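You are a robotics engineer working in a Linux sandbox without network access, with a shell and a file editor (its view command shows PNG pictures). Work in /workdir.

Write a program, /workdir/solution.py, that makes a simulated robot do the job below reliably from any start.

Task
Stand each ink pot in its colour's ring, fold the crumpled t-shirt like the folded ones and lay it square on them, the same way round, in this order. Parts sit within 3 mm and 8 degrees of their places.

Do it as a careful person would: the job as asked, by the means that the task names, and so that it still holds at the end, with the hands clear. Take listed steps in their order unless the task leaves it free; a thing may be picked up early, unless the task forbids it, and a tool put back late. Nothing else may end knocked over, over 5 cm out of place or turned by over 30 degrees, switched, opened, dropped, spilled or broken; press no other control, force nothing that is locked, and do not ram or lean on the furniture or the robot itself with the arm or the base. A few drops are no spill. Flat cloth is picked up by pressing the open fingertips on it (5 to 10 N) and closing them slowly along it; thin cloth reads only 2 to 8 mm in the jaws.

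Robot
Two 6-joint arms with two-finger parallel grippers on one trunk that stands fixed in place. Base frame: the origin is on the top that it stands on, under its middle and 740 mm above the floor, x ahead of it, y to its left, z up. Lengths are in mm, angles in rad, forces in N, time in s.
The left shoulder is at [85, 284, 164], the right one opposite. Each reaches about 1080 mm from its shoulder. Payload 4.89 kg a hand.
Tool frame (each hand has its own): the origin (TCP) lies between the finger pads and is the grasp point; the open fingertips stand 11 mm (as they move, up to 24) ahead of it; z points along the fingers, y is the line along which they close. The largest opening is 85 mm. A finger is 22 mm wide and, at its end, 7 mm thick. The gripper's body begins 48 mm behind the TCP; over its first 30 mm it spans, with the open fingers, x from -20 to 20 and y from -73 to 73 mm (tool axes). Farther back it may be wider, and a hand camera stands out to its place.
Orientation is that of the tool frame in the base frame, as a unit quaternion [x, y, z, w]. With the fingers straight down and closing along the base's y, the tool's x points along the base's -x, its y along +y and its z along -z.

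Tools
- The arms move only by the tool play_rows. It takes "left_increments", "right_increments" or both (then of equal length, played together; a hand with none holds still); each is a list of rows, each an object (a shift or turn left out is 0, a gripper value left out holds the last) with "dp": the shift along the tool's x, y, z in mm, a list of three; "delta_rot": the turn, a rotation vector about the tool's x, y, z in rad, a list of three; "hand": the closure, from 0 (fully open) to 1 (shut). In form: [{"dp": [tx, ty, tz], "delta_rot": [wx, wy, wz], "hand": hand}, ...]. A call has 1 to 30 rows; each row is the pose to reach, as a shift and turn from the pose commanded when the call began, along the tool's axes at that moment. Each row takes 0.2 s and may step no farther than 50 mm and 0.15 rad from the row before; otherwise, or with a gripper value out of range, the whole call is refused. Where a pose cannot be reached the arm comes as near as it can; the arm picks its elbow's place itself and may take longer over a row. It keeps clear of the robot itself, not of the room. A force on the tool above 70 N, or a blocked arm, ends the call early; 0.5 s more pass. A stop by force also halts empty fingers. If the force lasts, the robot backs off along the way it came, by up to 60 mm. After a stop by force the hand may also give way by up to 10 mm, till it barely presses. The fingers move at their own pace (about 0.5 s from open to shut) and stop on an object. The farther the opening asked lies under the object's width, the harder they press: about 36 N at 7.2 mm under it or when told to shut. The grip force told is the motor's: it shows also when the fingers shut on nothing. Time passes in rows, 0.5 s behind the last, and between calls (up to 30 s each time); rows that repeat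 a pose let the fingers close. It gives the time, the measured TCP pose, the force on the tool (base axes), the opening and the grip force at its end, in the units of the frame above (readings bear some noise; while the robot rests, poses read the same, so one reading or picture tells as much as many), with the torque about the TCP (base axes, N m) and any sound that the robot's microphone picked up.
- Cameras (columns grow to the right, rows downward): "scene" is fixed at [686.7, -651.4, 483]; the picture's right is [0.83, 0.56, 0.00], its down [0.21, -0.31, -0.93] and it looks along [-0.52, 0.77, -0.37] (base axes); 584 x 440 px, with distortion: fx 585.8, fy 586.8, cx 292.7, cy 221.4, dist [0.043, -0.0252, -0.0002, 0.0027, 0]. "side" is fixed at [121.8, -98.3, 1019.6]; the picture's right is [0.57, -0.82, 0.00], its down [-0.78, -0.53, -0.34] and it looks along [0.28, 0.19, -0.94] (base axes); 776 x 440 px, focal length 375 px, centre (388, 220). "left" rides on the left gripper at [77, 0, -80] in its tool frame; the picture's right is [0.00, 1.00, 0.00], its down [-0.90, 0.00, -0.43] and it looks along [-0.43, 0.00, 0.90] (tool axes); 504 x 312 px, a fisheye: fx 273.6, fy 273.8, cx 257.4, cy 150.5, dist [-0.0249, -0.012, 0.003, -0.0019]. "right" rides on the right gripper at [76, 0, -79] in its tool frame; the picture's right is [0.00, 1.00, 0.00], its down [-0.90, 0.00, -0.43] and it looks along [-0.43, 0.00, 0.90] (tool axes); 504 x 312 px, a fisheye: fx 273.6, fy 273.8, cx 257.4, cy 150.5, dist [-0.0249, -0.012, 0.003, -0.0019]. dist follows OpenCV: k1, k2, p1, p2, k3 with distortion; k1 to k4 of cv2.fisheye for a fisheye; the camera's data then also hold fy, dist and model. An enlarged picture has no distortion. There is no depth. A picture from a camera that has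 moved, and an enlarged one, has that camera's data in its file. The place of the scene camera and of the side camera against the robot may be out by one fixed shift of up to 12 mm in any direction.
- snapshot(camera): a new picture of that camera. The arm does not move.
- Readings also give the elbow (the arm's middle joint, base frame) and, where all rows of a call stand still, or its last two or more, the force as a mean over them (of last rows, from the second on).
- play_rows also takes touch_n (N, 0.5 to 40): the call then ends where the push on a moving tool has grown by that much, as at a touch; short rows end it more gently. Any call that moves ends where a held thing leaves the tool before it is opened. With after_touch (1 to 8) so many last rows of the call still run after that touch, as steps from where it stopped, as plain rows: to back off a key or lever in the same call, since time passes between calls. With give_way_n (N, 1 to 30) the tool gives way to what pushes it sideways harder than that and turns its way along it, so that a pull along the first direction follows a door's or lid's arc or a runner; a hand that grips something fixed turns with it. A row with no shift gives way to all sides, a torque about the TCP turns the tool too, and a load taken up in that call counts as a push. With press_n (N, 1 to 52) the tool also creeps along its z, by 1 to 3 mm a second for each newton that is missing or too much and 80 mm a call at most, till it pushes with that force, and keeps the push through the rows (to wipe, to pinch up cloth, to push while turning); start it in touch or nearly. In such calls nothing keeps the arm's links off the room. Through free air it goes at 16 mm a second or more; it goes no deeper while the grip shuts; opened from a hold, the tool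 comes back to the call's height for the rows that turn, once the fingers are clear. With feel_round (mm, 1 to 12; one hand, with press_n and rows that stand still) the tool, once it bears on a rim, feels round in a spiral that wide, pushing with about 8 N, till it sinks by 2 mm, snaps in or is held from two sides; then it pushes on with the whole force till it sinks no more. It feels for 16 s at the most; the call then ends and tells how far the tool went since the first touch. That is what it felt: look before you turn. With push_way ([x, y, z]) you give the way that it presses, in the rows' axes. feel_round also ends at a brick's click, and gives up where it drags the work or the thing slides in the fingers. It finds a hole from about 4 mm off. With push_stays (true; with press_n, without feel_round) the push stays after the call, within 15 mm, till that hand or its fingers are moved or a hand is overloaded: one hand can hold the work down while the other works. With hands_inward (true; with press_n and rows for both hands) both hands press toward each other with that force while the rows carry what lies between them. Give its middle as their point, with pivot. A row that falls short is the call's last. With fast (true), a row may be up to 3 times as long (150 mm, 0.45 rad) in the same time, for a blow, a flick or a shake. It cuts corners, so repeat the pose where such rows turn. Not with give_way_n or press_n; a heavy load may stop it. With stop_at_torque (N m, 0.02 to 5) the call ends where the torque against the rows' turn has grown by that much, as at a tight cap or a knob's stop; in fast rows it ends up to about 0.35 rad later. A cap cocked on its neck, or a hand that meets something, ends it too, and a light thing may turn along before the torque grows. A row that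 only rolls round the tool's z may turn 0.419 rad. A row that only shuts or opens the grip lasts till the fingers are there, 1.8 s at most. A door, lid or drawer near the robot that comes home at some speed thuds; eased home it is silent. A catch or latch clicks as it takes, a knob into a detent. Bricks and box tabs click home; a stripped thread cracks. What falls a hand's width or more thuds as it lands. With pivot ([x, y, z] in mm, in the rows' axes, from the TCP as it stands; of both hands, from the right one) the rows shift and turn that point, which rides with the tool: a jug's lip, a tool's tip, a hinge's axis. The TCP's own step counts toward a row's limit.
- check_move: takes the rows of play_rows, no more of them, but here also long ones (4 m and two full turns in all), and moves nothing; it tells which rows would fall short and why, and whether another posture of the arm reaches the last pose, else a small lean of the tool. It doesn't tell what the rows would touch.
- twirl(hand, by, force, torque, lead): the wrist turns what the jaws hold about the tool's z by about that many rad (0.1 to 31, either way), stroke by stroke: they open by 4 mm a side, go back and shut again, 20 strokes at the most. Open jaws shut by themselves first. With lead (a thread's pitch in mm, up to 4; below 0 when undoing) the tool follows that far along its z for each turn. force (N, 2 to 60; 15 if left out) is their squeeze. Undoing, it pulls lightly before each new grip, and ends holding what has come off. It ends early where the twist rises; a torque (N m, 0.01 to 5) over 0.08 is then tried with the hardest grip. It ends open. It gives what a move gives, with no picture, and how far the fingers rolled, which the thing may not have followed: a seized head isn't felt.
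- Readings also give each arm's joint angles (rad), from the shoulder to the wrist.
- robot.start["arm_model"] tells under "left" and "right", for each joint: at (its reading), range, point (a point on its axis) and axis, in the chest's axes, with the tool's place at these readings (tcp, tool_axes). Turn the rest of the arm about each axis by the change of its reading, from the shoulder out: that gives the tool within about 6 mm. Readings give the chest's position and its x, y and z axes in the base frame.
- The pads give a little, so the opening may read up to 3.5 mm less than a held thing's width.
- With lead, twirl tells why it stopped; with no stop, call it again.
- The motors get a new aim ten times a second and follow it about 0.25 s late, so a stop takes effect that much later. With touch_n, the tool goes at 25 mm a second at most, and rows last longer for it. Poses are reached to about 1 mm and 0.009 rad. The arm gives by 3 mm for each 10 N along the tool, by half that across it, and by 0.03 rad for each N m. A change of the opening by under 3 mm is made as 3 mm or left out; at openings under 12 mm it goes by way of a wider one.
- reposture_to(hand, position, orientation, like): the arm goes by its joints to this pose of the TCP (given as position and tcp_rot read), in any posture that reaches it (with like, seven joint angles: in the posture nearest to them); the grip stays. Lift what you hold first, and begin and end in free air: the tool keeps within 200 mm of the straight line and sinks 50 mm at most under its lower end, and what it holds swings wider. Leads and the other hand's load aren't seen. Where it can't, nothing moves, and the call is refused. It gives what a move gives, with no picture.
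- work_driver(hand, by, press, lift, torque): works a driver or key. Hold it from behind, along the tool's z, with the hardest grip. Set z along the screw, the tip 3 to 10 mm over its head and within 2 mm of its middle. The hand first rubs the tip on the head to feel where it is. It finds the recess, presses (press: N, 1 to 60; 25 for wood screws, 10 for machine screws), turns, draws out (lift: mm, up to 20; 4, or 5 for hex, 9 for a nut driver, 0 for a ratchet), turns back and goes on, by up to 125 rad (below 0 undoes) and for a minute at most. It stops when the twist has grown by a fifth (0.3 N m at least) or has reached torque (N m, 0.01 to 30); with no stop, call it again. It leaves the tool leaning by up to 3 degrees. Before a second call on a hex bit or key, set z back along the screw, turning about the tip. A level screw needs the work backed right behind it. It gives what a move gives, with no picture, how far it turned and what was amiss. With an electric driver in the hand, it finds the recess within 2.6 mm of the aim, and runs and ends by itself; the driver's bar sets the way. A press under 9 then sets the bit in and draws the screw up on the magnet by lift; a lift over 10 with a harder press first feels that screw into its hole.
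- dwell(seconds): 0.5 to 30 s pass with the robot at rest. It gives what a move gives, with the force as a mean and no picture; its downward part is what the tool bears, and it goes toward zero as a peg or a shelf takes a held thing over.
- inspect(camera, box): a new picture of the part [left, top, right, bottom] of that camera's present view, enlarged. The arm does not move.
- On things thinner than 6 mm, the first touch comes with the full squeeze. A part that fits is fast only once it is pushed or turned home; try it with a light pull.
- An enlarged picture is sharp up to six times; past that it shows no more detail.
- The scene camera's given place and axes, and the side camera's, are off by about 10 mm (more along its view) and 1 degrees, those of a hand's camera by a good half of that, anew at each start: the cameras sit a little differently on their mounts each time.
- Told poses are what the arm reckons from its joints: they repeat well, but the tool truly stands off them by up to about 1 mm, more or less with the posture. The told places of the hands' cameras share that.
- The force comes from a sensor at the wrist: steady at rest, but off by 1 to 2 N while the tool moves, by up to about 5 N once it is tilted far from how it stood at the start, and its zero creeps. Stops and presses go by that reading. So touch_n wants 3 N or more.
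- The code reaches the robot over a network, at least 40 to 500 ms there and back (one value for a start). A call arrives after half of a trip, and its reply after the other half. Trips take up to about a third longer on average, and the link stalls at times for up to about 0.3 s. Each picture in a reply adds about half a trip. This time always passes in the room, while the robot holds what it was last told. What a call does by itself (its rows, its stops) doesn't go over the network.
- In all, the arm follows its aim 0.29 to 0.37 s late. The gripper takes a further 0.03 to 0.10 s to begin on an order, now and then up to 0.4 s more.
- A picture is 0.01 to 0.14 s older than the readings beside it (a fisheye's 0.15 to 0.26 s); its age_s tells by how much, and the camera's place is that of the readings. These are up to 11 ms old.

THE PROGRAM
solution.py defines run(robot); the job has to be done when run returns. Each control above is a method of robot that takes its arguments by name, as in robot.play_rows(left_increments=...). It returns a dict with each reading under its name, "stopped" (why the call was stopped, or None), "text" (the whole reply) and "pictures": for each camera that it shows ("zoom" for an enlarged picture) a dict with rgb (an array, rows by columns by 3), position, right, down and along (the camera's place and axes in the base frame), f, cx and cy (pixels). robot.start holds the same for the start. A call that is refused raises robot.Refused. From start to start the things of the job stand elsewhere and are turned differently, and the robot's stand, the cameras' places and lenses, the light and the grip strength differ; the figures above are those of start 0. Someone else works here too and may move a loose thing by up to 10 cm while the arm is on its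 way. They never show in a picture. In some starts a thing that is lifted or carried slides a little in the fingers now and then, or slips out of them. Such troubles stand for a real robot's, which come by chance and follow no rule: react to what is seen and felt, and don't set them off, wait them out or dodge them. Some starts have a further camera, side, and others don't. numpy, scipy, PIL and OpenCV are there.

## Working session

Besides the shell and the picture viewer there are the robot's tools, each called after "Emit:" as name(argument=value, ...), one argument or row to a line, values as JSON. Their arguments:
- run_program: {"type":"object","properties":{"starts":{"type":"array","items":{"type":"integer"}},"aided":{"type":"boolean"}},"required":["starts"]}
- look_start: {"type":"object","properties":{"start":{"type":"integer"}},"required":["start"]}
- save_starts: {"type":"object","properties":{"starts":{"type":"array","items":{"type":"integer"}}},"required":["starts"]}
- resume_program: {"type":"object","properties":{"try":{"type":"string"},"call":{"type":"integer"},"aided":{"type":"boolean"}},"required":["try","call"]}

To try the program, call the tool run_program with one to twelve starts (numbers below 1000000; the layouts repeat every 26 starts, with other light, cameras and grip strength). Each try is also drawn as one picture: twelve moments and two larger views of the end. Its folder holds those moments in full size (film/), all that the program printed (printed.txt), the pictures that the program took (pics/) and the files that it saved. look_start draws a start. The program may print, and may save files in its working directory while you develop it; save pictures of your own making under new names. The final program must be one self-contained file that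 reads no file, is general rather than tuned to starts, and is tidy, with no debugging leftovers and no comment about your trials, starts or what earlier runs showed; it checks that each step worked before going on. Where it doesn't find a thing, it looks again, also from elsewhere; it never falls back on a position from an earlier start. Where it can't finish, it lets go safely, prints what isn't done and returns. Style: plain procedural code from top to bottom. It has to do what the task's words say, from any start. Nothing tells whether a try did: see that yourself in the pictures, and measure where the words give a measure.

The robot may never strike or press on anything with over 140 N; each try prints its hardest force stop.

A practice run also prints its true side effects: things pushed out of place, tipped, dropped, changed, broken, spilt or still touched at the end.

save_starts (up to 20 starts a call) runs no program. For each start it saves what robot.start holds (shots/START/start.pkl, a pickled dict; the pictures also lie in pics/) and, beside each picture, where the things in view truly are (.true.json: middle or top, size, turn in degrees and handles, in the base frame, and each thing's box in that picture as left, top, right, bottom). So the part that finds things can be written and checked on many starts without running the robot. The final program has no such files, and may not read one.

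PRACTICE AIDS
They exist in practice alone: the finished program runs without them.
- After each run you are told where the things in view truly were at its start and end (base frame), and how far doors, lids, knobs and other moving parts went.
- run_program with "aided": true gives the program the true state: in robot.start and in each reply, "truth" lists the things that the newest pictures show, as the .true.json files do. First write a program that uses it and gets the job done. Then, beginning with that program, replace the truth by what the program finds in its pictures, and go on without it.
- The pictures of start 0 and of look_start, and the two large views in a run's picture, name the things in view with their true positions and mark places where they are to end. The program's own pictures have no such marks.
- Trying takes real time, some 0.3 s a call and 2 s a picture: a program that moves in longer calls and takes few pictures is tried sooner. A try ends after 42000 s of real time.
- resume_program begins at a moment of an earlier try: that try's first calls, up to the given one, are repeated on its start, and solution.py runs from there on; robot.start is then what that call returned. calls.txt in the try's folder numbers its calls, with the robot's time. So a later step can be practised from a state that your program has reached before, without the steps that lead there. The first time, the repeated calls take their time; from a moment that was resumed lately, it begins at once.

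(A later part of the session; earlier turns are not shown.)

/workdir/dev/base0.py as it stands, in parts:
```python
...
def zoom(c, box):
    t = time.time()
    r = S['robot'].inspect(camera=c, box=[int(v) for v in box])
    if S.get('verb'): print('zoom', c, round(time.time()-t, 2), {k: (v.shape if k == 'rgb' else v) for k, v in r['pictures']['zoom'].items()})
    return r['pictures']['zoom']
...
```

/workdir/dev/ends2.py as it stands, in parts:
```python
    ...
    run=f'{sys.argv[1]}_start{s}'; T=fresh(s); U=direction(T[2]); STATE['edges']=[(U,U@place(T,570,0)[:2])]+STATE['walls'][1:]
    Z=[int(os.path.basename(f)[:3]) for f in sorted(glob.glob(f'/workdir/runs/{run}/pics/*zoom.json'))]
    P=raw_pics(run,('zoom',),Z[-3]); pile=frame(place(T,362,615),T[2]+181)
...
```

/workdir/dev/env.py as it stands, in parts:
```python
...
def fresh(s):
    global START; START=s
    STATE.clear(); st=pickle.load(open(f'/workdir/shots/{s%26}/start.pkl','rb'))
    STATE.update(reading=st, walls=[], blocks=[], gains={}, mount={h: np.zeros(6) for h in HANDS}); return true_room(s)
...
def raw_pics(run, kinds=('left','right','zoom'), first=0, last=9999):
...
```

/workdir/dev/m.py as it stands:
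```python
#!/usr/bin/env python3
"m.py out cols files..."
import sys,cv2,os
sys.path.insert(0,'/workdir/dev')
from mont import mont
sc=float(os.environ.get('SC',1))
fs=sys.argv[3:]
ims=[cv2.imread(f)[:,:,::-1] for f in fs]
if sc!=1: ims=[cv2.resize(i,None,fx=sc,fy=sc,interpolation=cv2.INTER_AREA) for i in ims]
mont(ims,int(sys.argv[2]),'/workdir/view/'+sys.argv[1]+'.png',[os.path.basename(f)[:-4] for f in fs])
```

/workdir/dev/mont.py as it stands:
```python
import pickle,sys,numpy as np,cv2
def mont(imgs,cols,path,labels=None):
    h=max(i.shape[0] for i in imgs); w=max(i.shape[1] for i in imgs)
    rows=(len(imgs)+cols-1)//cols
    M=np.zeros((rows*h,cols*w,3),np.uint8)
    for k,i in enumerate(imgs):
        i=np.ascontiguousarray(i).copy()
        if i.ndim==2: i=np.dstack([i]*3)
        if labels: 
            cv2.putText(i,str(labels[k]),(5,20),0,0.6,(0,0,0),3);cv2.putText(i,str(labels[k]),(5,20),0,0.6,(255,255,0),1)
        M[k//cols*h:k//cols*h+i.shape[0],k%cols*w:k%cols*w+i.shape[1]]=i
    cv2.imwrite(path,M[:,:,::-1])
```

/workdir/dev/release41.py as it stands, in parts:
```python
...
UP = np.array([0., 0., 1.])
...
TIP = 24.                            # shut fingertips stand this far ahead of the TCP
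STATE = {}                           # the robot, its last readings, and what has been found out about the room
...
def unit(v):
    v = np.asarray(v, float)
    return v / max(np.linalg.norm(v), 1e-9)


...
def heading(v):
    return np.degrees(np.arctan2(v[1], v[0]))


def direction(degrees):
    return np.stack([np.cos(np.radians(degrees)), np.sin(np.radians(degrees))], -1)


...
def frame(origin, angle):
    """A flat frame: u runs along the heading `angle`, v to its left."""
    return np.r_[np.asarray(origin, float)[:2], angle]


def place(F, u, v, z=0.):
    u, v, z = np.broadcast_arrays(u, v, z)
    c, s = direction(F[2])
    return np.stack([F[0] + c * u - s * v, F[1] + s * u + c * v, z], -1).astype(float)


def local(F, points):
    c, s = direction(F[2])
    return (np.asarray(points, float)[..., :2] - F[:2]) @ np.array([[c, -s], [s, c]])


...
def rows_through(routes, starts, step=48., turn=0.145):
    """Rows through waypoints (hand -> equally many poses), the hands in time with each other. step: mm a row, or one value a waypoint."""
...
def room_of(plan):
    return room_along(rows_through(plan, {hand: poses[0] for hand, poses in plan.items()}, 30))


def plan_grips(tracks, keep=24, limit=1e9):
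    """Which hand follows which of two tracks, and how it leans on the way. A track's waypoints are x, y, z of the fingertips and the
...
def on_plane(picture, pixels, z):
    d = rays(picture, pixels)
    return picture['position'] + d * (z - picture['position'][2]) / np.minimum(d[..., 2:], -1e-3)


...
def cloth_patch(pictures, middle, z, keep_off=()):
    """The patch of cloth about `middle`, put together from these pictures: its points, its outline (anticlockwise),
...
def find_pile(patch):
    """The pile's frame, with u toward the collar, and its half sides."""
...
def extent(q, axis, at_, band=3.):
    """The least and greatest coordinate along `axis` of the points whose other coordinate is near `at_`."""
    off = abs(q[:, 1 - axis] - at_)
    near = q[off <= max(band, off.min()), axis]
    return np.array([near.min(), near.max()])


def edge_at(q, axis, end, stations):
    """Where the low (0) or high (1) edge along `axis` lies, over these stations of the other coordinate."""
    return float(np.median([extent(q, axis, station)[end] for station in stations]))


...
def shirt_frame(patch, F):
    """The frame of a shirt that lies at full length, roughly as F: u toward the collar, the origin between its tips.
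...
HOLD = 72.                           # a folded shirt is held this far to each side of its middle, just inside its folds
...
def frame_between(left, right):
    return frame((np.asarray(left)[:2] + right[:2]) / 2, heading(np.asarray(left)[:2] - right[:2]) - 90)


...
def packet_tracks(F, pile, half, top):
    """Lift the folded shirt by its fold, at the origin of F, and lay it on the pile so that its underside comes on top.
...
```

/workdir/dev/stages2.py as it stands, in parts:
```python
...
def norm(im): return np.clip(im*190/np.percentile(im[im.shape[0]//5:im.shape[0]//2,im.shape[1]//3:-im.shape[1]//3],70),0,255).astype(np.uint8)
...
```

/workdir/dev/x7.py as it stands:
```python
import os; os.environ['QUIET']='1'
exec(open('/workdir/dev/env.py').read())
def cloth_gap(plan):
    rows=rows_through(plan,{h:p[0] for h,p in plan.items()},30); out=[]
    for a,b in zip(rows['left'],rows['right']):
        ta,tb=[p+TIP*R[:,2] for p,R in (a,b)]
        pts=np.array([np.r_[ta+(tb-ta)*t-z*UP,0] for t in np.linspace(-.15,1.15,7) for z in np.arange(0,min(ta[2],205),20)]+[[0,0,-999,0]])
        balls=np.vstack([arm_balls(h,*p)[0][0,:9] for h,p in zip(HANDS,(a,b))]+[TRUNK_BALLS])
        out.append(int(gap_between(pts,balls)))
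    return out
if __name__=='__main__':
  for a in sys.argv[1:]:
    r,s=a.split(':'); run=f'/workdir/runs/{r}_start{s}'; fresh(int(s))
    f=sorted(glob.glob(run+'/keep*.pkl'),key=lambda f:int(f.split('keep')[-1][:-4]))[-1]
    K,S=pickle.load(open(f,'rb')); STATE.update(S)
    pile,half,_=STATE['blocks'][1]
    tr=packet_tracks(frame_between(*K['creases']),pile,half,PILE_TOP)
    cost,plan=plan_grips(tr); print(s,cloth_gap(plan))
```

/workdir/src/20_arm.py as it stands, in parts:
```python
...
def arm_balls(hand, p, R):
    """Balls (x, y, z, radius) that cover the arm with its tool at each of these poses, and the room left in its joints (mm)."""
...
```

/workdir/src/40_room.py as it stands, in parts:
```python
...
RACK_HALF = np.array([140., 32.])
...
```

View /workdir/view/a.png

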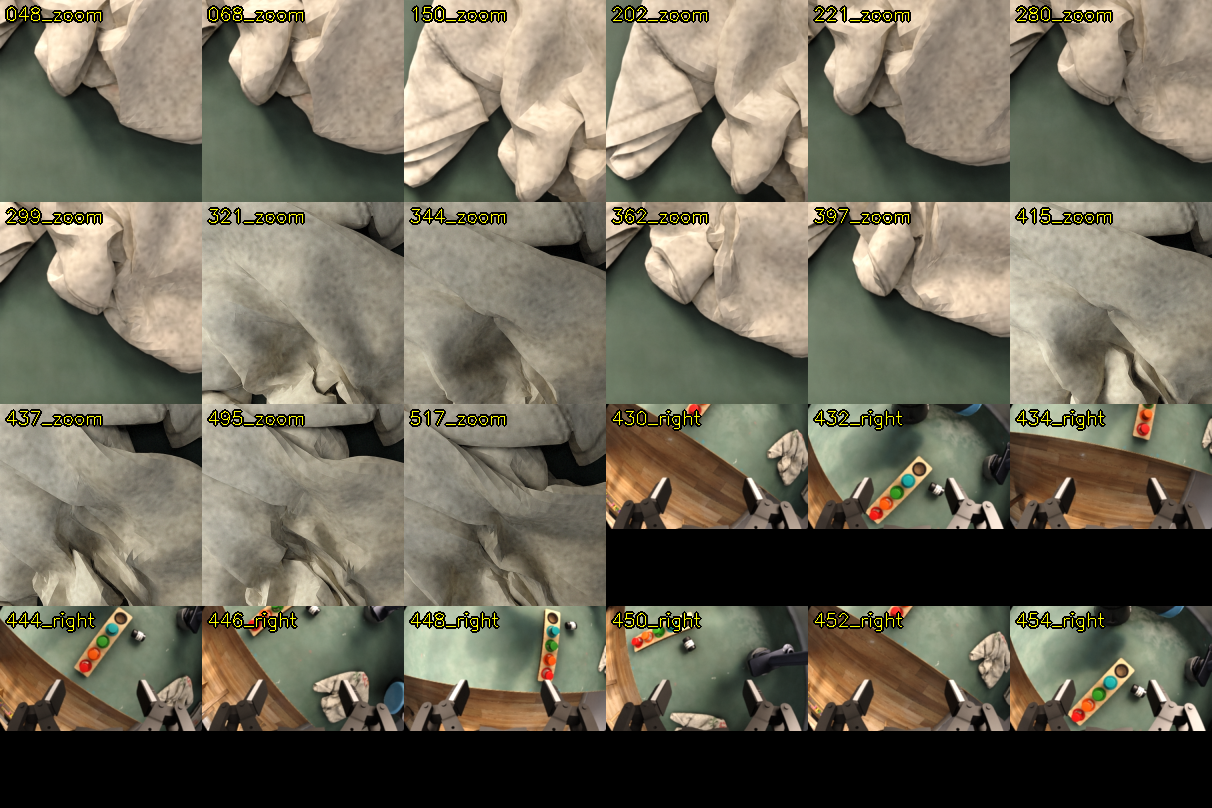

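View /workdir/view/b.png

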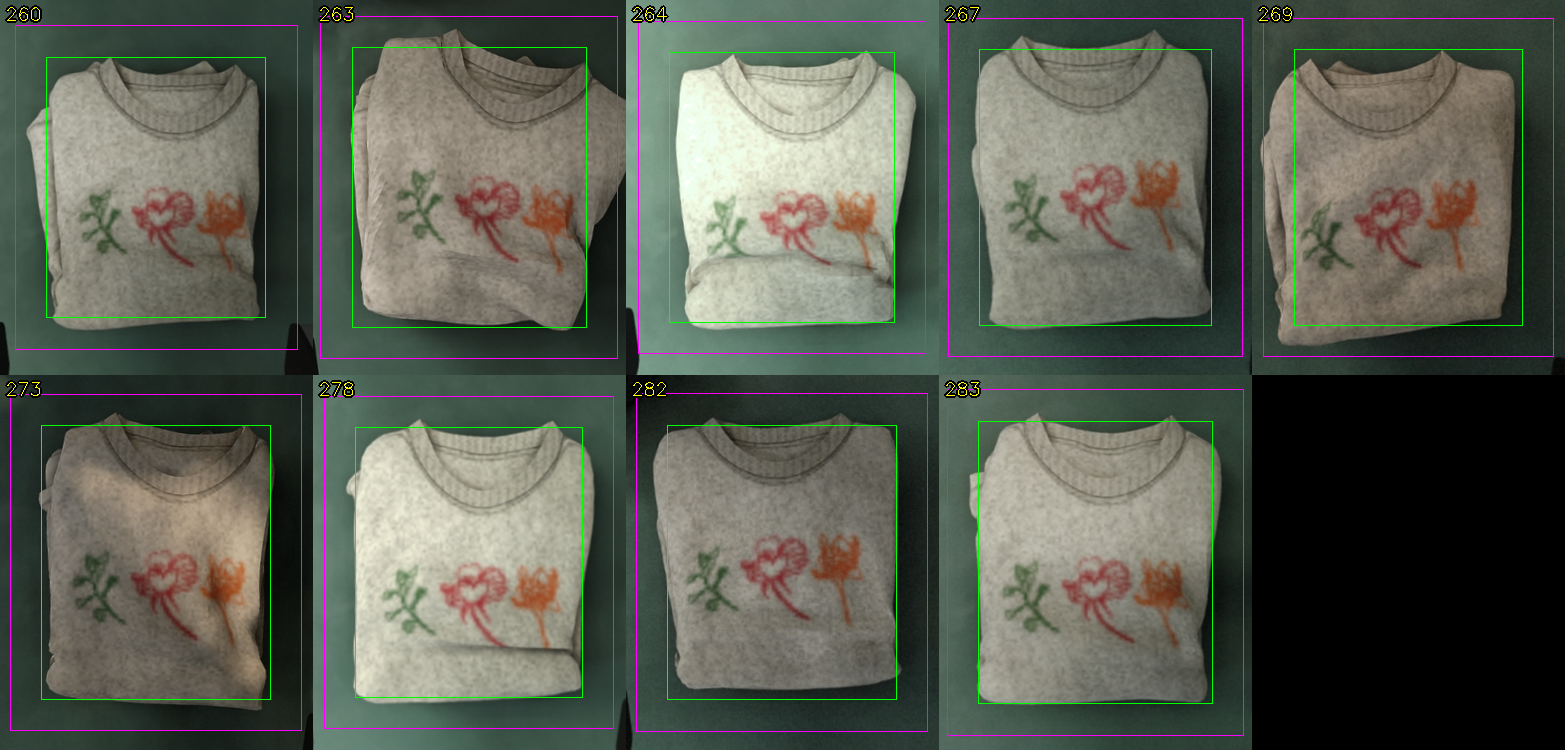

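```bash
cd /workdir/runs/041_start263; tail -32 calls.txt | tr '\n' ';'; ls pics/*.png | tail -12; SC=0.6 python3 /workdir/dev/m.py a 4 $(ls pics/*.png | tail -10) film/10* film/11*
```

```text
108 273.9 s snapshot;109 276.5 s play_rows;110 279.0 s play_rows;111 280.2 s play_rows;112 281.5 s play_rows;113 284.9 s play_rows;114 285.0 s inspect;115 288.6 s play_rows;116 288.7 s inspect;117 295.1 s play_rows;118 295.2 s snapshot;119 297.7 s play_rows;120 302.2 s play_rows;121 303.4 s play_rows;122 305.0 s play_rows;123 311.6 s play_rows;124 314.0 s play_rows;125 314.1 s inspect;126 321.1 s play_rows;127 325.9 s play_rows;128 326.0 s snapshot;129 328.5 s play_rows;130 335.0 s play_rows;131 337.4 s play_rows;132 340.5 s dwell;133 344.1 s play_rows;134 345.3 s play_rows;135 346.9 s play_rows;136 351.4 s play_rows;137 351.5 s inspect;138 352.9 s play_rows;139 353.8 s play_rows;pics/108_zoom.png
pics/110_left.png
pics/120_zoom.png
pics/122_left.png
pics/130_zoom.png
pics/134_left.png
pics/140_zoom.png
pics/143_zoom.png
pics/145_left.png
pics/153_zoom.png
pics/157_left.png
pics/167_zoom.png
```

View /workdir/view/a.png

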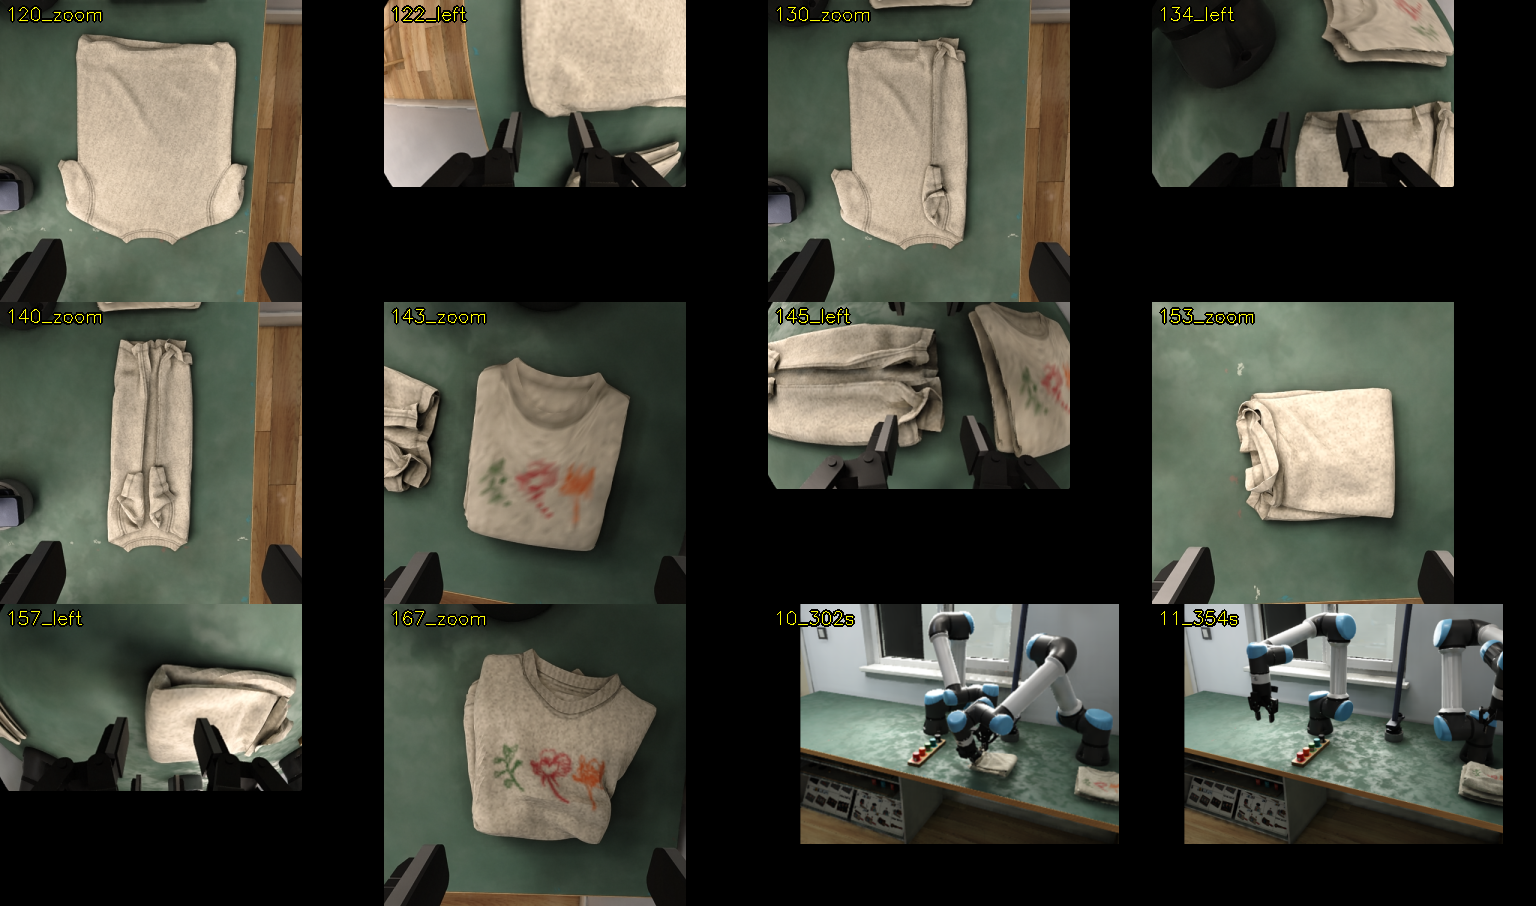

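```bash
cd /workdir; cat dev/x8.py; grep -l . runs/0{36,37,38,39}_start*/log.txt | sed 's/.*start//; s/.log.txt//' | awk '{ if ($1%26==3) print }'
```

```text
__name__='x'; exec(open('/workdir/dev/x7.py').read())
for a in sys.argv[1:]:
    r,s=a.split(':'); run=f'/workdir/runs/{r}_start{s}'; fresh(int(s))
    f=sorted(glob.glob(run+'/keep*.pkl'),key=lambda f:int(f.split('keep')[-1][:-4]))[-1]
    K,S=pickle.load(open(f,'rb')); STATE.update(S)
    pile,half,_=STATE['blocks'][1]
    for via in (20,60,100,140):
        DEVOPT['via']=via
        tr=packet_tracks(frame_between(*K['creases']),pile,half,PILE_TOP)
        cost,plan=plan_grips(tr); g=cloth_gap(plan); print(s,via,'cost',round(cost),'room',round(room_of(plan)),'gap',min(g),'at',np.argmin(g),len(g))
    hem=[place(K['swung'],SWUNG_HEM,side*(HEM+15))[:2] for side in (1,-1)]
    cost,plan=plan_grips(hem_tracks(hem,K['flat'])); print('    hem',round(cost),min(cloth_gap(plan)))
55
107
133
159
```

```bash
cd /workdir; export OMP_NUM_THREADS=1; cat dev/x7.py; cat > /tmp/p.py <<'E'
import os; os.environ['QUIET']='1'
exec(open('/workdir/dev/env.py').read())
def setup(s):
    run=f'041_start{s}'; T=fresh(s); U=direction(T[2]); STATE['edges']=[(U,U@place(T,570,0)[:2])]+STATE['walls'][1:]
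    Z=[int(os.path.basename(f)[:3]) for f in sorted(glob.glob(f'/workdir/runs/{run}/pics/*zoom.json'))]
    P=raw_pics(run,('zoom',),Z[-4]); pile=frame(place(T,362,615),T[2]+181)
    pile,half=find_pile(cloth_patch([P[Z[-3]]],pile,38)); STATE['rack']=frame(place(T,377,-175),T[2])
    STATE['blocks']=[(STATE['rack'],RACK_HALF,54),(pile,half,42)]; ko=[b[:2] for b in STATE['blocks']]
    mid=lambda p:on_plane(p,[p['cx'],p['cy']],0)
    strip=cloth_patch([P[Z[-4]]],mid(P[Z[-4]]),4,ko); pk=cloth_patch([P[Z[-2]]],mid(P[Z[-2]]),12,ko)
    c=strip['points'].mean(0); d=np.linalg.svd(strip['points'][::20]-c,full_matrices=False)[2][0]; d*=np.sign(d@(pk['points'].mean(0)-c))
    F,_=shirt_frame(strip,frame(c,heading(d))); q=local(F,pk['points']); middle=extent(q,1,q[:,0].min()+40,20).mean()
    creases=[place(F,edge_at(q,0,0,middle+side*np.arange(HOLD-25,HOLD+6,5)),middle+side*HOLD) for side in (1,-1)]
    return frame_between(*creases),pile,half
def gaps(plan,hang=215):
    rows=rows_through(plan,{h:v[0] for h,v in plan.items()},30); out=[]
    for a,b in zip(rows['left'],rows['right']):
        ta,tb=[p+TIP*R[:,2] for p,R in (a,b)]; d=unit(ta-tb); tops=np.linspace(ta+22*d,tb-22*d,7)
        pts=np.vstack([np.c_[tops-[0,0,h],np.zeros(7)] for h in np.arange(50,hang+1,20)]); pts=pts[pts[:,2]>0]
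        if not len(pts): continue
        g={}
        for h,x in (('left',a),('right',b)):
            B=arm_balls(h,*x)[0][0]; dd=(np.linalg.norm(B[:28,None,:3]-pts[:,:3],axis=2).min(1)-B[:28,3]); g[h[0]]=(int(dd.min()),int(dd.argmin()))
        out.append((((ta+tb)/2).round().astype(int).tolist(),int(heading(ta-tb)),g,[(57*R[:2,2]).round().astype(int).tolist() for _,R in (a,b)]))
    return out
if __name__=='__main__':
  for s in map(int,sys.argv[1:]):
    F,pile,half=setup(s); cost,plan=plan_grips(packet_tracks(F,pile,half,42)); print(s,F,pile,half,cost,room_of(plan))
    for o in gaps(plan): print('  ',o)
E
python3 /tmp/p.py 263 278
```

```text
import os; os.environ['QUIET']='1'
exec(open('/workdir/dev/env.py').read())
def cloth_gap(plan):
    rows=rows_through(plan,{h:p[0] for h,p in plan.items()},30); out=[]
    for a,b in zip(rows['left'],rows['right']):
        ta,tb=[p+TIP*R[:,2] for p,R in (a,b)]
        pts=np.array([np.r_[ta+(tb-ta)*t-z*UP,0] for t in np.linspace(-.15,1.15,7) for z in np.arange(0,min(ta[2],205),20)]+[[0,0,-999,0]])
        balls=np.vstack([arm_balls(h,*p)[0][0,:9] for h,p in zip(HANDS,(a,b))]+[TRUNK_BALLS])
        out.append(int(gap_between(pts,balls)))
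    return out
if __name__=='__main__':
  for a in sys.argv[1:]:
    r,s=a.split(':'); run=f'/workdir/runs/{r}_start{s}'; fresh(int(s))
    f=sorted(glob.glob(run+'/keep*.pkl'),key=lambda f:int(f.split('keep')[-1][:-4]))[-1]
    K,S=pickle.load(open(f,'rb')); STATE.update(S)
    pile,half,_=STATE['blocks'][1]
    tr=packet_tracks(frame_between(*K['creases']),pile,half,PILE_TOP)
    cost,plan=plan_grips(tr); print(s,cloth_gap(plan))
263 [304.6 117.6 -89.7] [307.2 469.2 180. ] [111.8  93.8] 184.959989636549 25.426513671875
   ([305, 98, 62], 0, {'l': (112, 25), 'r': (117, 25)}, [[-19, 0], [0, 0]])
   ([305, 93, 89], 0, {'l': (112, 25), 'r': (117, 25)}, [[-19, 0], [0, 0]])
   ([305, 88, 117], 0, {'l': (112, 25), 'r': (117, 25)}, [[-19, 0], [0, 0]])
   ([305, 83, 144], 0, {'l': (112, 25), 'r': (117, 26)}, [[-19, 0], [0, 0]])
   ([305, 78, 172], 0, {'l': (112, 25), 'r': (117, 25)}, [[-19, 0], [0, 0]])
   ([305, 73, 192], 0, {'l': (112, 25), 'r': (117, 25)}, [[-19, 0], [0, 0]])
   ([305, 68, 212], 0, {'l': (112, 25), 'r': (117, 25)}, [[-19, 0], [0, 0]])
   ([305, 63, 232], 0, {'l': (112, 25), 'r': (117, 25)}, [[-19, 0], [0, 0]])
   ([305, 58, 252], 0, {'l': (112, 25), 'r': (117, 25)}, [[-19, 0], [0, 0]])
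   ([305, 53, 272], 0, {'l': (112, 25), 'r': (117, 25)}, [[-19, 0], [0, 0]])
   ([305, 48, 292], 0, {'l': (112, 25), 'r': (117, 25)}, [[-19, 0], [0, 0]])
   ([305, 69, 292], 4, {'l': (113, 25), 'r': (116, 26)}, [[-17, -1], [2, 4]])
   ([305, 90, 292], 9, {'l': (114, 25), 'r': (115, 26)}, [[-15, -2], [3, 8]])
   ([305, 111, 292], 13, {'l': (115, 25), 'r': (113, 26)}, [[-12, -3], [4, 13]])
   ([305, 132, 292], 18, {'l': (116, 25), 'r': (111, 26)}, [[-9, -3], [4, 17]])
   ([305, 153, 292], 22, {'l': (116, 25), 'r': (111, 26)}, [[-9, -4], [3, 17]])
   ([306, 174, 292], 27, {'l': (116, 25), 'r': (111, 26)}, [[-9, -5], [2, 17]])
   ([306, 195, 292], 31, {'l': (116, 26), 'r': (111, 26)}, [[-8, -5], [0, 18]])
   ([306, 216, 292], 36, {'l': (116, 25), 'r': (111, 26)}, [[-8, -6], [-1, 18]])
   ([306, 237, 292], 40, {'l': (107, 3), 'r': (111, 26)}, [[-8, -6], [-2, 17]])
   ([306, 258, 292], 45, {'l': (94, 3), 'r': (111, 26)}, [[-7, -7], [-4, 17]])
   ([306, 280, 292], 49, {'l': (81, 3), 'r': (111, 26)}, [[-6, -8], [-5, 17]])
   ([306, 301, 292], 54, {'l': (69, 3), 'r': (111, 26)}, [[-6, -8], [-6, 16]])
   ([307, 322, 292], 58, {'l': (62, 3), 'r': (110, 26)}, [[-4, -6], [-7, 18]])
   ([307, 343, 292], 63, {'l': (56, 3), 'r': (109, 26)}, [[-3, -4], [-7, 20]])
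   ([307, 364, 292], 67, {'l': (52, 3), 'r': (108, 26)}, [[-1, -2], [-8, 21]])
   ([307, 385, 292], 72, {'l': (48, 3), 'r': (107, 26)}, [[0, 0], [-8, 22]])
   ([307, 406, 293], 76, {'l': (56, 3), 'r': (106, 26)}, [[-3, 3], [-10, 24]])
   ([307, 427, 293], 81, {'l': (65, 3), 'r': (105, 26)}, [[-7, 5], [-11, 26]])
   ([307, 448, 294], 85, {'l': (76, 3), 'r': (104, 26)}, [[-11, 8], [-13, 28]])
   ([307, 469, 294], 90, {'l': (89, 3), 'r': (103, 26)}, [[-15, 10], [-15, 29]])
   ([291, 469, 295], 90, {'l': (83, 3), 'r': (101, 26)}, [[-18, 14], [-15, 32]])
   ([275, 469, 296], 90, {'l': (77, 3), 'r': (100, 26)}, [[-22, 19], [-15, 34]])
   ([259, 469, 296], 90, {'l': (71, 3), 'r': (99, 26)}, [[-25, 23], [-15, 37]])
   ([242, 469, 297], 89, {'l': (64, 3), 'r': (97, 26)}, [[-28, 26], [-15, 39]])
   ([226, 470, 298], 90, {'l': (57, 3), 'r': (95, 26)}, [[-32, 29], [-18, 40]])
   ([210, 470, 298], 90, {'l': (49, 3), 'r': (93, 26)}, [[-35, 32], [-22, 41]])
   ([194, 470, 299], 90, {'l': (36, 2), 'r': (91, 26)}, [[-38, 33], [-25, 42]])
   ([178, 469, 300], 89, {'l': (22, 2), 'r': (89, 26)}, [[-40, 34], [-28, 42]])
   ([178, 469, 278], 89, {'l': (23, 2), 'r': (89, 26)}, [[-40, 34], [-28, 42]])
   ([180, 469, 257], 89, {'l': (24, 2), 'r': (89, 26)}, [[-40, 34], [-28, 42]])
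   ([188, 470, 249], 90, {'l': (31, 2), 'r': (90, 26)}, [[-38, 33], [-28, 40]])
   ([197, 470, 242], 90, {'l': (37, 2), 'r': (92, 26)}, [[-35, 32], [-28, 39]])
   ([206, 470, 235], 90, {'l': (39, 3), 'r': (93, 26)}, [[-32, 29], [-28, 37]])
   ([216, 469, 227], 89, {'l': (37, 3), 'r': (94, 26)}, [[-28, 26], [-28, 35]])
   ([229, 469, 214], 90, {'l': (39, 3), 'r': (95, 26)}, [[-25, 23], [-28, 33]])
   ([243, 469, 200], 90, {'l': (41, 3), 'r': (96, 26)}, [[-22, 19], [-28, 31]])
   ([257, 469, 187], 90, {'l': (45, 3), 'r': (97, 26)}, [[-18, 14], [-28, 28]])
   ([271, 469, 174], 90, {'l': (50, 3), 'r': (98, 26)}, [[-15, 10], [-28, 26]])
   ([289, 469, 156], 89, {'l': (65, 3), 'r': (101, 26)}, [[-10, 6], [-24, 24]])
   ([308, 469, 138], 89, {'l': (82, 3), 'r': (104, 26)}, [[-5, 3], [-19, 22]])
   ([326, 469, 121], 90, {'l': (100, 3), 'r': (107, 26)}, [[0, 0], [-15, 19]])
   ([345, 469, 104], 90, {'l': (117, 25), 'r': (107, 26)}, [[0, 0], [-15, 19]])
   ([364, 469, 87], 90, {'l': (117, 25), 'r': (107, 26)}, [[0, 0], [-15, 19]])
   ([382, 469, 70], 90, {'l': (117, 25), 'r': (107, 26)}, [[0, 0], [-15, 19]])
   ([407, 469, 73], 90, {'l': (117, 25), 'r': (107, 26)}, [[0, 0], [-15, 19]])
   ([432, 469, 76], 90, {'l': (117, 25), 'r': (107, 26)}, [[0, 0], [-15, 19]])
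278 [324.9 138.8  79.8] [365.5 611.8 180. ] [108.   90.8] 149.71502537637792 28.371832402604838
   ([328, 158, 64], 169, {'l': (110, 25), 'r': (106, 25)}, [[-12, -13], [-30, 5]])
   ([329, 162, 82], 169, {'l': (108, 25), 'r': (108, 25)}, [[-16, -17], [-26, 5]])
   ([330, 165, 100], 169, {'l': (105, 25), 'r': (110, 25)}, [[-19, -21], [-23, 4]])
   ([330, 168, 119], 169, {'l': (102, 25), 'r': (112, 25)}, [[-22, -25], [-19, 3]])
   ([331, 173, 146], 169, {'l': (102, 25), 'r': (112, 25)}, [[-22, -25], [-19, 3]])
   ([332, 178, 174], 169, {'l': (102, 25), 'r': (112, 25)}, [[-22, -25], [-19, 3]])
   ([333, 186, 202], 169, {'l': (99, 3), 'r': (112, 25)}, [[-22, -25], [-19, 3]])
   ([335, 193, 230], 169, {'l': (94, 3), 'r': (112, 25)}, [[-22, -25], [-19, 3]])
   ([336, 200, 259], 169, {'l': (89, 3), 'r': (112, 25)}, [[-22, -25], [-19, 3]])
   ([337, 208, 287], 169, {'l': (85, 3), 'r': (112, 25)}, [[-22, -25], [-19, 3]])
   ([339, 228, 287], 165, {'l': (73, 3), 'r': (112, 25)}, [[-21, -24], [-19, 5]])
   ([340, 248, 286], 161, {'l': (64, 3), 'r': (112, 26)}, [[-21, -23], [-19, 6]])
   ([341, 268, 286], 157, {'l': (59, 3), 'r': (112, 26)}, [[-21, -23], [-18, 7]])
   ([343, 288, 286], 153, {'l': (58, 3), 'r': (112, 25)}, [[-20, -22], [-18, 9]])
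   ([344, 309, 286], 149, {'l': (65, 3), 'r': (111, 26)}, [[-18, -19], [-19, 11]])
   ([345, 329, 286], 145, {'l': (74, 3), 'r': (109, 26)}, [[-16, -16], [-20, 14]])
   ([347, 349, 286], 141, {'l': (86, 3), 'r': (108, 26)}, [[-13, -13], [-22, 17]])
   ([349, 369, 286], 137, {'l': (97, 3), 'r': (106, 26)}, [[-10, -11], [-22, 20]])
   ([350, 390, 286], 133, {'l': (111, 25), 'r': (106, 25)}, [[-11, -10], [-21, 22]])
   ([351, 410, 286], 129, {'l': (111, 25), 'r': (106, 25)}, [[-11, -9], [-19, 23]])
   ([353, 430, 286], 125, {'l': (111, 25), 'r': (106, 26)}, [[-12, -9], [-18, 24]])
   ([354, 450, 286], 121, {'l': (111, 25), 'r': (106, 25)}, [[-13, -8], [-16, 26]])
   ([356, 470, 286], 117, {'l': (111, 25), 'r': (104, 26)}, [[-13, -7], [-15, 29]])
   ([357, 491, 286], 113, {'l': (111, 25), 'r': (102, 26)}, [[-13, -6], [-14, 33]])
   ([358, 511, 287], 109, {'l': (111, 25), 'r': (101, 26)}, [[-14, -5], [-13, 36]])
   ([360, 531, 287], 105, {'l': (111, 25), 'r': (99, 25)}, [[-14, -4], [-11, 39]])
   ([362, 558, 287], 100, {'l': (111, 25), 'r': (96, 25)}, [[-14, -3], [-13, 42]])
   ([364, 585, 287], 95, {'l': (111, 25), 'r': (93, 25)}, [[-15, -1], [-14, 44]])
   ([366, 612, 288], 90, {'l': (111, 25), 'r': (90, 25)}, [[-15, 0], [-15, 47]])
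   ([344, 612, 288], 89, {'l': (111, 25), 'r': (89, 25)}, [[-15, 0], [-19, 45]])
   ([323, 612, 288], 89, {'l': (111, 25), 'r': (89, 25)}, [[-15, 0], [-24, 44]])
   ([302, 612, 288], 90, {'l': (111, 25), 'r': (88, 25)}, [[-15, 0], [-28, 42]])
   ([282, 612, 288], 90, {'l': (106, 3), 'r': (88, 25)}, [[-15, 0], [-28, 42]])
   ([260, 612, 288], 89, {'l': (89, 3), 'r': (88, 25)}, [[-15, 0], [-28, 42]])
   ([240, 612, 288], 89, {'l': (73, 3), 'r': (88, 25)}, [[-15, 0], [-28, 42]])
   ([240, 612, 266], 89, {'l': (74, 3), 'r': (88, 25)}, [[-15, 0], [-28, 42]])
   ([242, 612, 245], 89, {'l': (75, 3), 'r': (88, 25)}, [[-15, 0], [-28, 42]])
   ([260, 612, 231], 89, {'l': (88, 3), 'r': (91, 25)}, [[-15, 0], [-28, 39]])
   ([278, 612, 217], 90, {'l': (102, 3), 'r': (93, 25)}, [[-15, 0], [-28, 35]])
   ([295, 612, 201], 90, {'l': (110, 3), 'r': (93, 25)}, [[-10, 0], [-29, 35]])
   ([313, 612, 185], 90, {'l': (115, 25), 'r': (93, 25)}, [[-5, 0], [-29, 35]])
   ([330, 612, 169], 90, {'l': (117, 25), 'r': (93, 25)}, [[0, 0], [-29, 35]])
   ([348, 612, 152], 89, {'l': (117, 26), 'r': (94, 25)}, [[0, 0], [-24, 37]])
   ([366, 612, 136], 89, {'l': (117, 26), 'r': (96, 25)}, [[0, 0], [-19, 38]])
   ([384, 612, 120], 90, {'l': (117, 25), 'r': (96, 25)}, [[0, 0], [-15, 39]])
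   ([401, 612, 104], 89, {'l': (117, 26), 'r': (97, 25)}, [[0, 0], [-10, 40]])
   ([419, 612, 88], 89, {'l': (117, 26), 'r': (98, 25)}, [[0, 0], [-5, 40]])
   ([436, 612, 72], 90, {'l': (117, 25), 'r': (99, 25)}, [[0, 0], [0, 40]])
   ([462, 612, 75], 90, {'l': (117, 25), 'r': (99, 25)}, [[0, 0], [0, 40]])
   ([486, 612, 78], 90, {'l': (117, 25), 'r': (99, 25)}, [[0, 0], [0, 40]])
```

```bash
cd /workdir; export OMP_NUM_THREADS=1; cat > /tmp/q.py <<'E'
__name__='x'; exec(open('/tmp/p.py').read())
def twist(plan):
    out=[]
    for a,b in zip(plan['left'],plan['right']):
        d=unit(a[0]+TIP*a[1][:,2]-b[0]-TIP*b[1][:,2]); out.append([np.degrees(np.arcsin(R[:,2]@d)) for _,R in (a,b)]+[np.degrees(np.arcsin(R[:,2]@np.cross(UP,d))) for _,R in (a,b)])
    return np.array(out)
for s in (260,263,264,267,269,273,278,282,283):
  try:
    F,pile,half=setup(s); cost,plan=plan_grips(packet_tracks(F,pile,half,42)); t=twist(plan); g=gaps(plan)
    print(s,s%26,F,round(cost),'gap',min(o[2]['l'][0] for o in g),'pick',t[0,:2].round(),'lay',(t[-7:,:2]-t[0,:2]).T.round().astype(int).tolist(),'out',t[-6,2:].round())
  except Exception as e: print(s,e)
E
python3 /tmp/q.py; cat dev/b40.py | head -40
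```

```text
260 0 [334.  144.8  79.2] 141 gap 81 pick [12. 34.] lay [[-9, -9, -9, -8, -8, -8, -8], [7, 7, 7, 12, 12, 15, 15]] out [15. 30.]
263 3 [304.6 117.6 -89.7] 185 gap 22 pick [-21.  -1.] lay [[58, 58, 49, 33, 23, 23, 23], [49, 49, 40, 30, 22, 22, 22]] out [45. 30.]
264 4 [327.8 153.   77.2] 155 gap 60 pick [12. 34.] lay [[-8, -8, -8, -8, -8, -8, -8], [16, 16, 16, 7, 12, 15, 15]] out [15. 30.]
267 7 [331.4 133.6  81.8] 149 gap 59 pick [12. 34.] lay [[-9, -9, -9, -8, -8, -8, -8], [7, 7, 7, 12, 12, 15, 15]] out [15. 30.]
269 9 [482.3 251.5 -68.4] 126 gap 115 pick [-10.   9.] lay [[14, 14, 13, 13, 13, 22, 22], [53, 53, 42, 41, 41, 40, 40]] out [ 0. 13.]
273 13 [345.4 142.8  79.7] 129 gap 75 pick [ 1. 21.] lay [[2, 2, 1, 2, 2, 2, 2], [28, 28, 19, 19, 24, 27, 27]] out [15. 30.]
278 18 [324.9 138.8  79.8] 150 gap 58 pick [12. 34.] lay [[-8, -8, -9, -8, -8, -8, -8], [16, 16, 7, 7, 12, 15, 15]] out [15. 30.]
282 22 [231.6 150.   34.5] 329 gap 38 pick [22. 47.] lay [[-13, -13, -13, -19, -19, -19, -19], [-15, -15, -15, -15, -6, -1, -1]] out [45. 45.]
283 23 [343.7  27.6  89.2] 84 gap 26 pick [-10.  10.] lay [[31, 31, 21, 12, 11, 11, 11], [29, 29, 19, 23, 11, 11, 11]] out [15. 30.]
DEVOPT['end'] = True
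VAR = {185: 'film', 187: 'film', 211: 'stiff', 206: 'stiff', 207: 'stiff', 237: 'slow', 213: 'slow', 232: 'slow', 239: 'both', 258: 'both', 182: 'stiff', 186: 'stiff'}.get(START, 'both')
def dev_hang(name, hands=True):
    r = STATE['robot']; cam = r.start['pictures']['scene']; tag(name)
    mid = (pose('left')[0] + pose('right')[0]) / 2; mid[2] = (mid[2] + 40) / 2
    c = project(dict(cam, position=np.array(cam['position']), model=None), mid); h = cam['f'] * 190 / np.linalg.norm(mid - cam['position']); H, W = cam['rgb'].shape[:2]
    box = [int(v) for v in np.clip([c[0] - h, c[1] - h, c[0] + h, c[1] + h], 0, [W, H, W, H])]
    if box[2] - box[0] > 30 and box[3] - box[1] > 30:
        z = r.inspect(camera='scene', box=box); STATE['ncall'] += 1; STATE['nkeep'] += 1
        cv2.imwrite(f"my/{STATE['nkeep']:03d}_{name}_scene.png", z['pictures']['zoom']['rgb'][:, :, ::-1])
    for hand in HANDS if hands else (): take(hand, [130, 60, 380, 312])
def lay_on_pile(patch, F, pile, half):
    tag('packet'); log('VARIANT', VAR)
    for _ in range(4):
        q = local(F, patch['points'])
        middle = extent(q, 1, q[:, 0].min() + 40, 20).mean()
        creases = [place(F, edge_at(q, 0, 0, middle + side * np.arange(HOLD - 25, HOLD + 6, 5)), middle + side * HOLD) for side in (1, -1)]
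        dev_keep(F=F, patch=patch, creases=creases)
        tracks = packet_tracks(frame_between(*creases), pile, half, PILE_TOP)
        high = np.max(tracks, 1)[0, 2]
        if VAR in ('slow', 'both'):
            for track in tracks:
                for w in track: w[2] += 25 * (w[2] > high - 1)
            high += 25
        STATE['stiff'] = 2 * (VAR in ('stiff', 'both'))
        trial = plan_grips(tracks)[1]
        if trial is None or room_of(trial) < 10: STATE['stiff'] = 0; log('NOT STIFF')
        plan = pinch(tracks, patch, 48, 6)
        if plan is not None:
            top = [n for n, w in enumerate(tracks[0]) if w[2] > high - 1]; lowering = top[-1] + 1
            step = 16 if VAR in ('slow', 'both') else 30
            if VAR == 'film':
                marks = [1, top[0] + 1, top[len(top) // 2] + 1, lowering - 2]
                for a, b in zip(marks, marks[1:]): follow(plan, slice(a, b), step); dev_hang(f'carry{b}')
                ok = follow(plan, slice(marks[-1], lowering), step)
            else:
                ok = follow(plan, slice(1, top[0] + 1), 30) and follow(plan, slice(top[0] + 1, lowering), step) if step < 30 else follow(plan, slice(1, lowering), 30)
            if ok:
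                STATE['reading'] = STATE['robot'].dwell(seconds=1.5); STATE['ncall'] += 1
                dev_hang('hang')
```

```bash
cd /workdir; export OMP_NUM_THREADS=1; ls -d runs/*_start{55,107,133,159,185,211,237,29}; for r in 036_start55 037_start107 038_start133 039_start159 040_start185 040_start211; do echo $r; grep -E "^BEST|^end|^plan" runs/$r/log.txt | tail -9 | grep -E "BEST|^end" | cut -c1-150;  grep -E "^plan" runs/$r/log.txt | tail -1 | cut -c1-200; done; SC=0.5 python3 dev/m.py a 4 $(ls runs/0{36_start55,37_start107,38_start133,39_start159}/my/*_end.png 2>/dev/null)
```

```text
runs/032_start29
runs/036_start55
runs/037_start107
runs/038_start133
runs/039_start159
runs/040_start185
runs/040_start211
runs/040_start237
036_start55
037_start107
BEST [452.5, [310.0, 35.0, -90.0]] of 266
BEST [205.0, [355.0, 20.0, 0.0]] of 923
plan 0.0 {'left': [[414, 242, 24, 0, 0], [394, 239, 38, 0, 0]], 'right': [[453, -29, 24, 0, 0], [434, -32, 38, 0, 0]]}
038_start133
BEST [436.3, [310.0, 35.0, -90.0]] of 291
BEST [201.6, [370.0, 65.0, 0.0]] of 967
end [-108.0, -116.7] [117.3, 96.5] [109.1, 90.6]
plan 106.3 {'left': [[399, 45, 29, -10, 0], [434, 542, 98, 0, 0]], 'right': [[243, 40, 29, 10, 0], [442, 386, 100, -15, 19]]}
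039_start159
BEST [533.7, [310.0, 35.0, -90.0]] of 249
BEST [207.6, [355.0, 20.0, 0.0]] of 883
end [-112.2, -115.4] [106.7, 93.3] [108.5, 90.5]
plan 109.0 {'left': [[385, 28, 29, -19, 1], [434, 538, 98, 0, 0]], 'right': [[233, 33, 27, 0, 0], [442, 386, 100, -15, 19]]}
040_start185
BEST [570.8, [310.0, 35.0, -90.0]] of 209
BEST [208.3, [355.0, 50.0, 0.0]] of 793
plan 114.7 {'left': [[382, 24, 29, -10, 0], [433, 538, 98, 0, 0]], 'right': [[229, 23, 29, 10, 0], [441, 386, 100, -15, 19]]}
040_start211
BEST [500.2, [310.0, 35.0, -90.0]] of 295
BEST [198.6, [370.0, 20.0, 0.0]] of 954
plan 273.1 {'left': [[386, 38, 29, -19, 0], [438, 533, 100, -15, 19]], 'right': [[234, 41, 27, 0, 0], [434, 385, 100, 0, 30]]}
```

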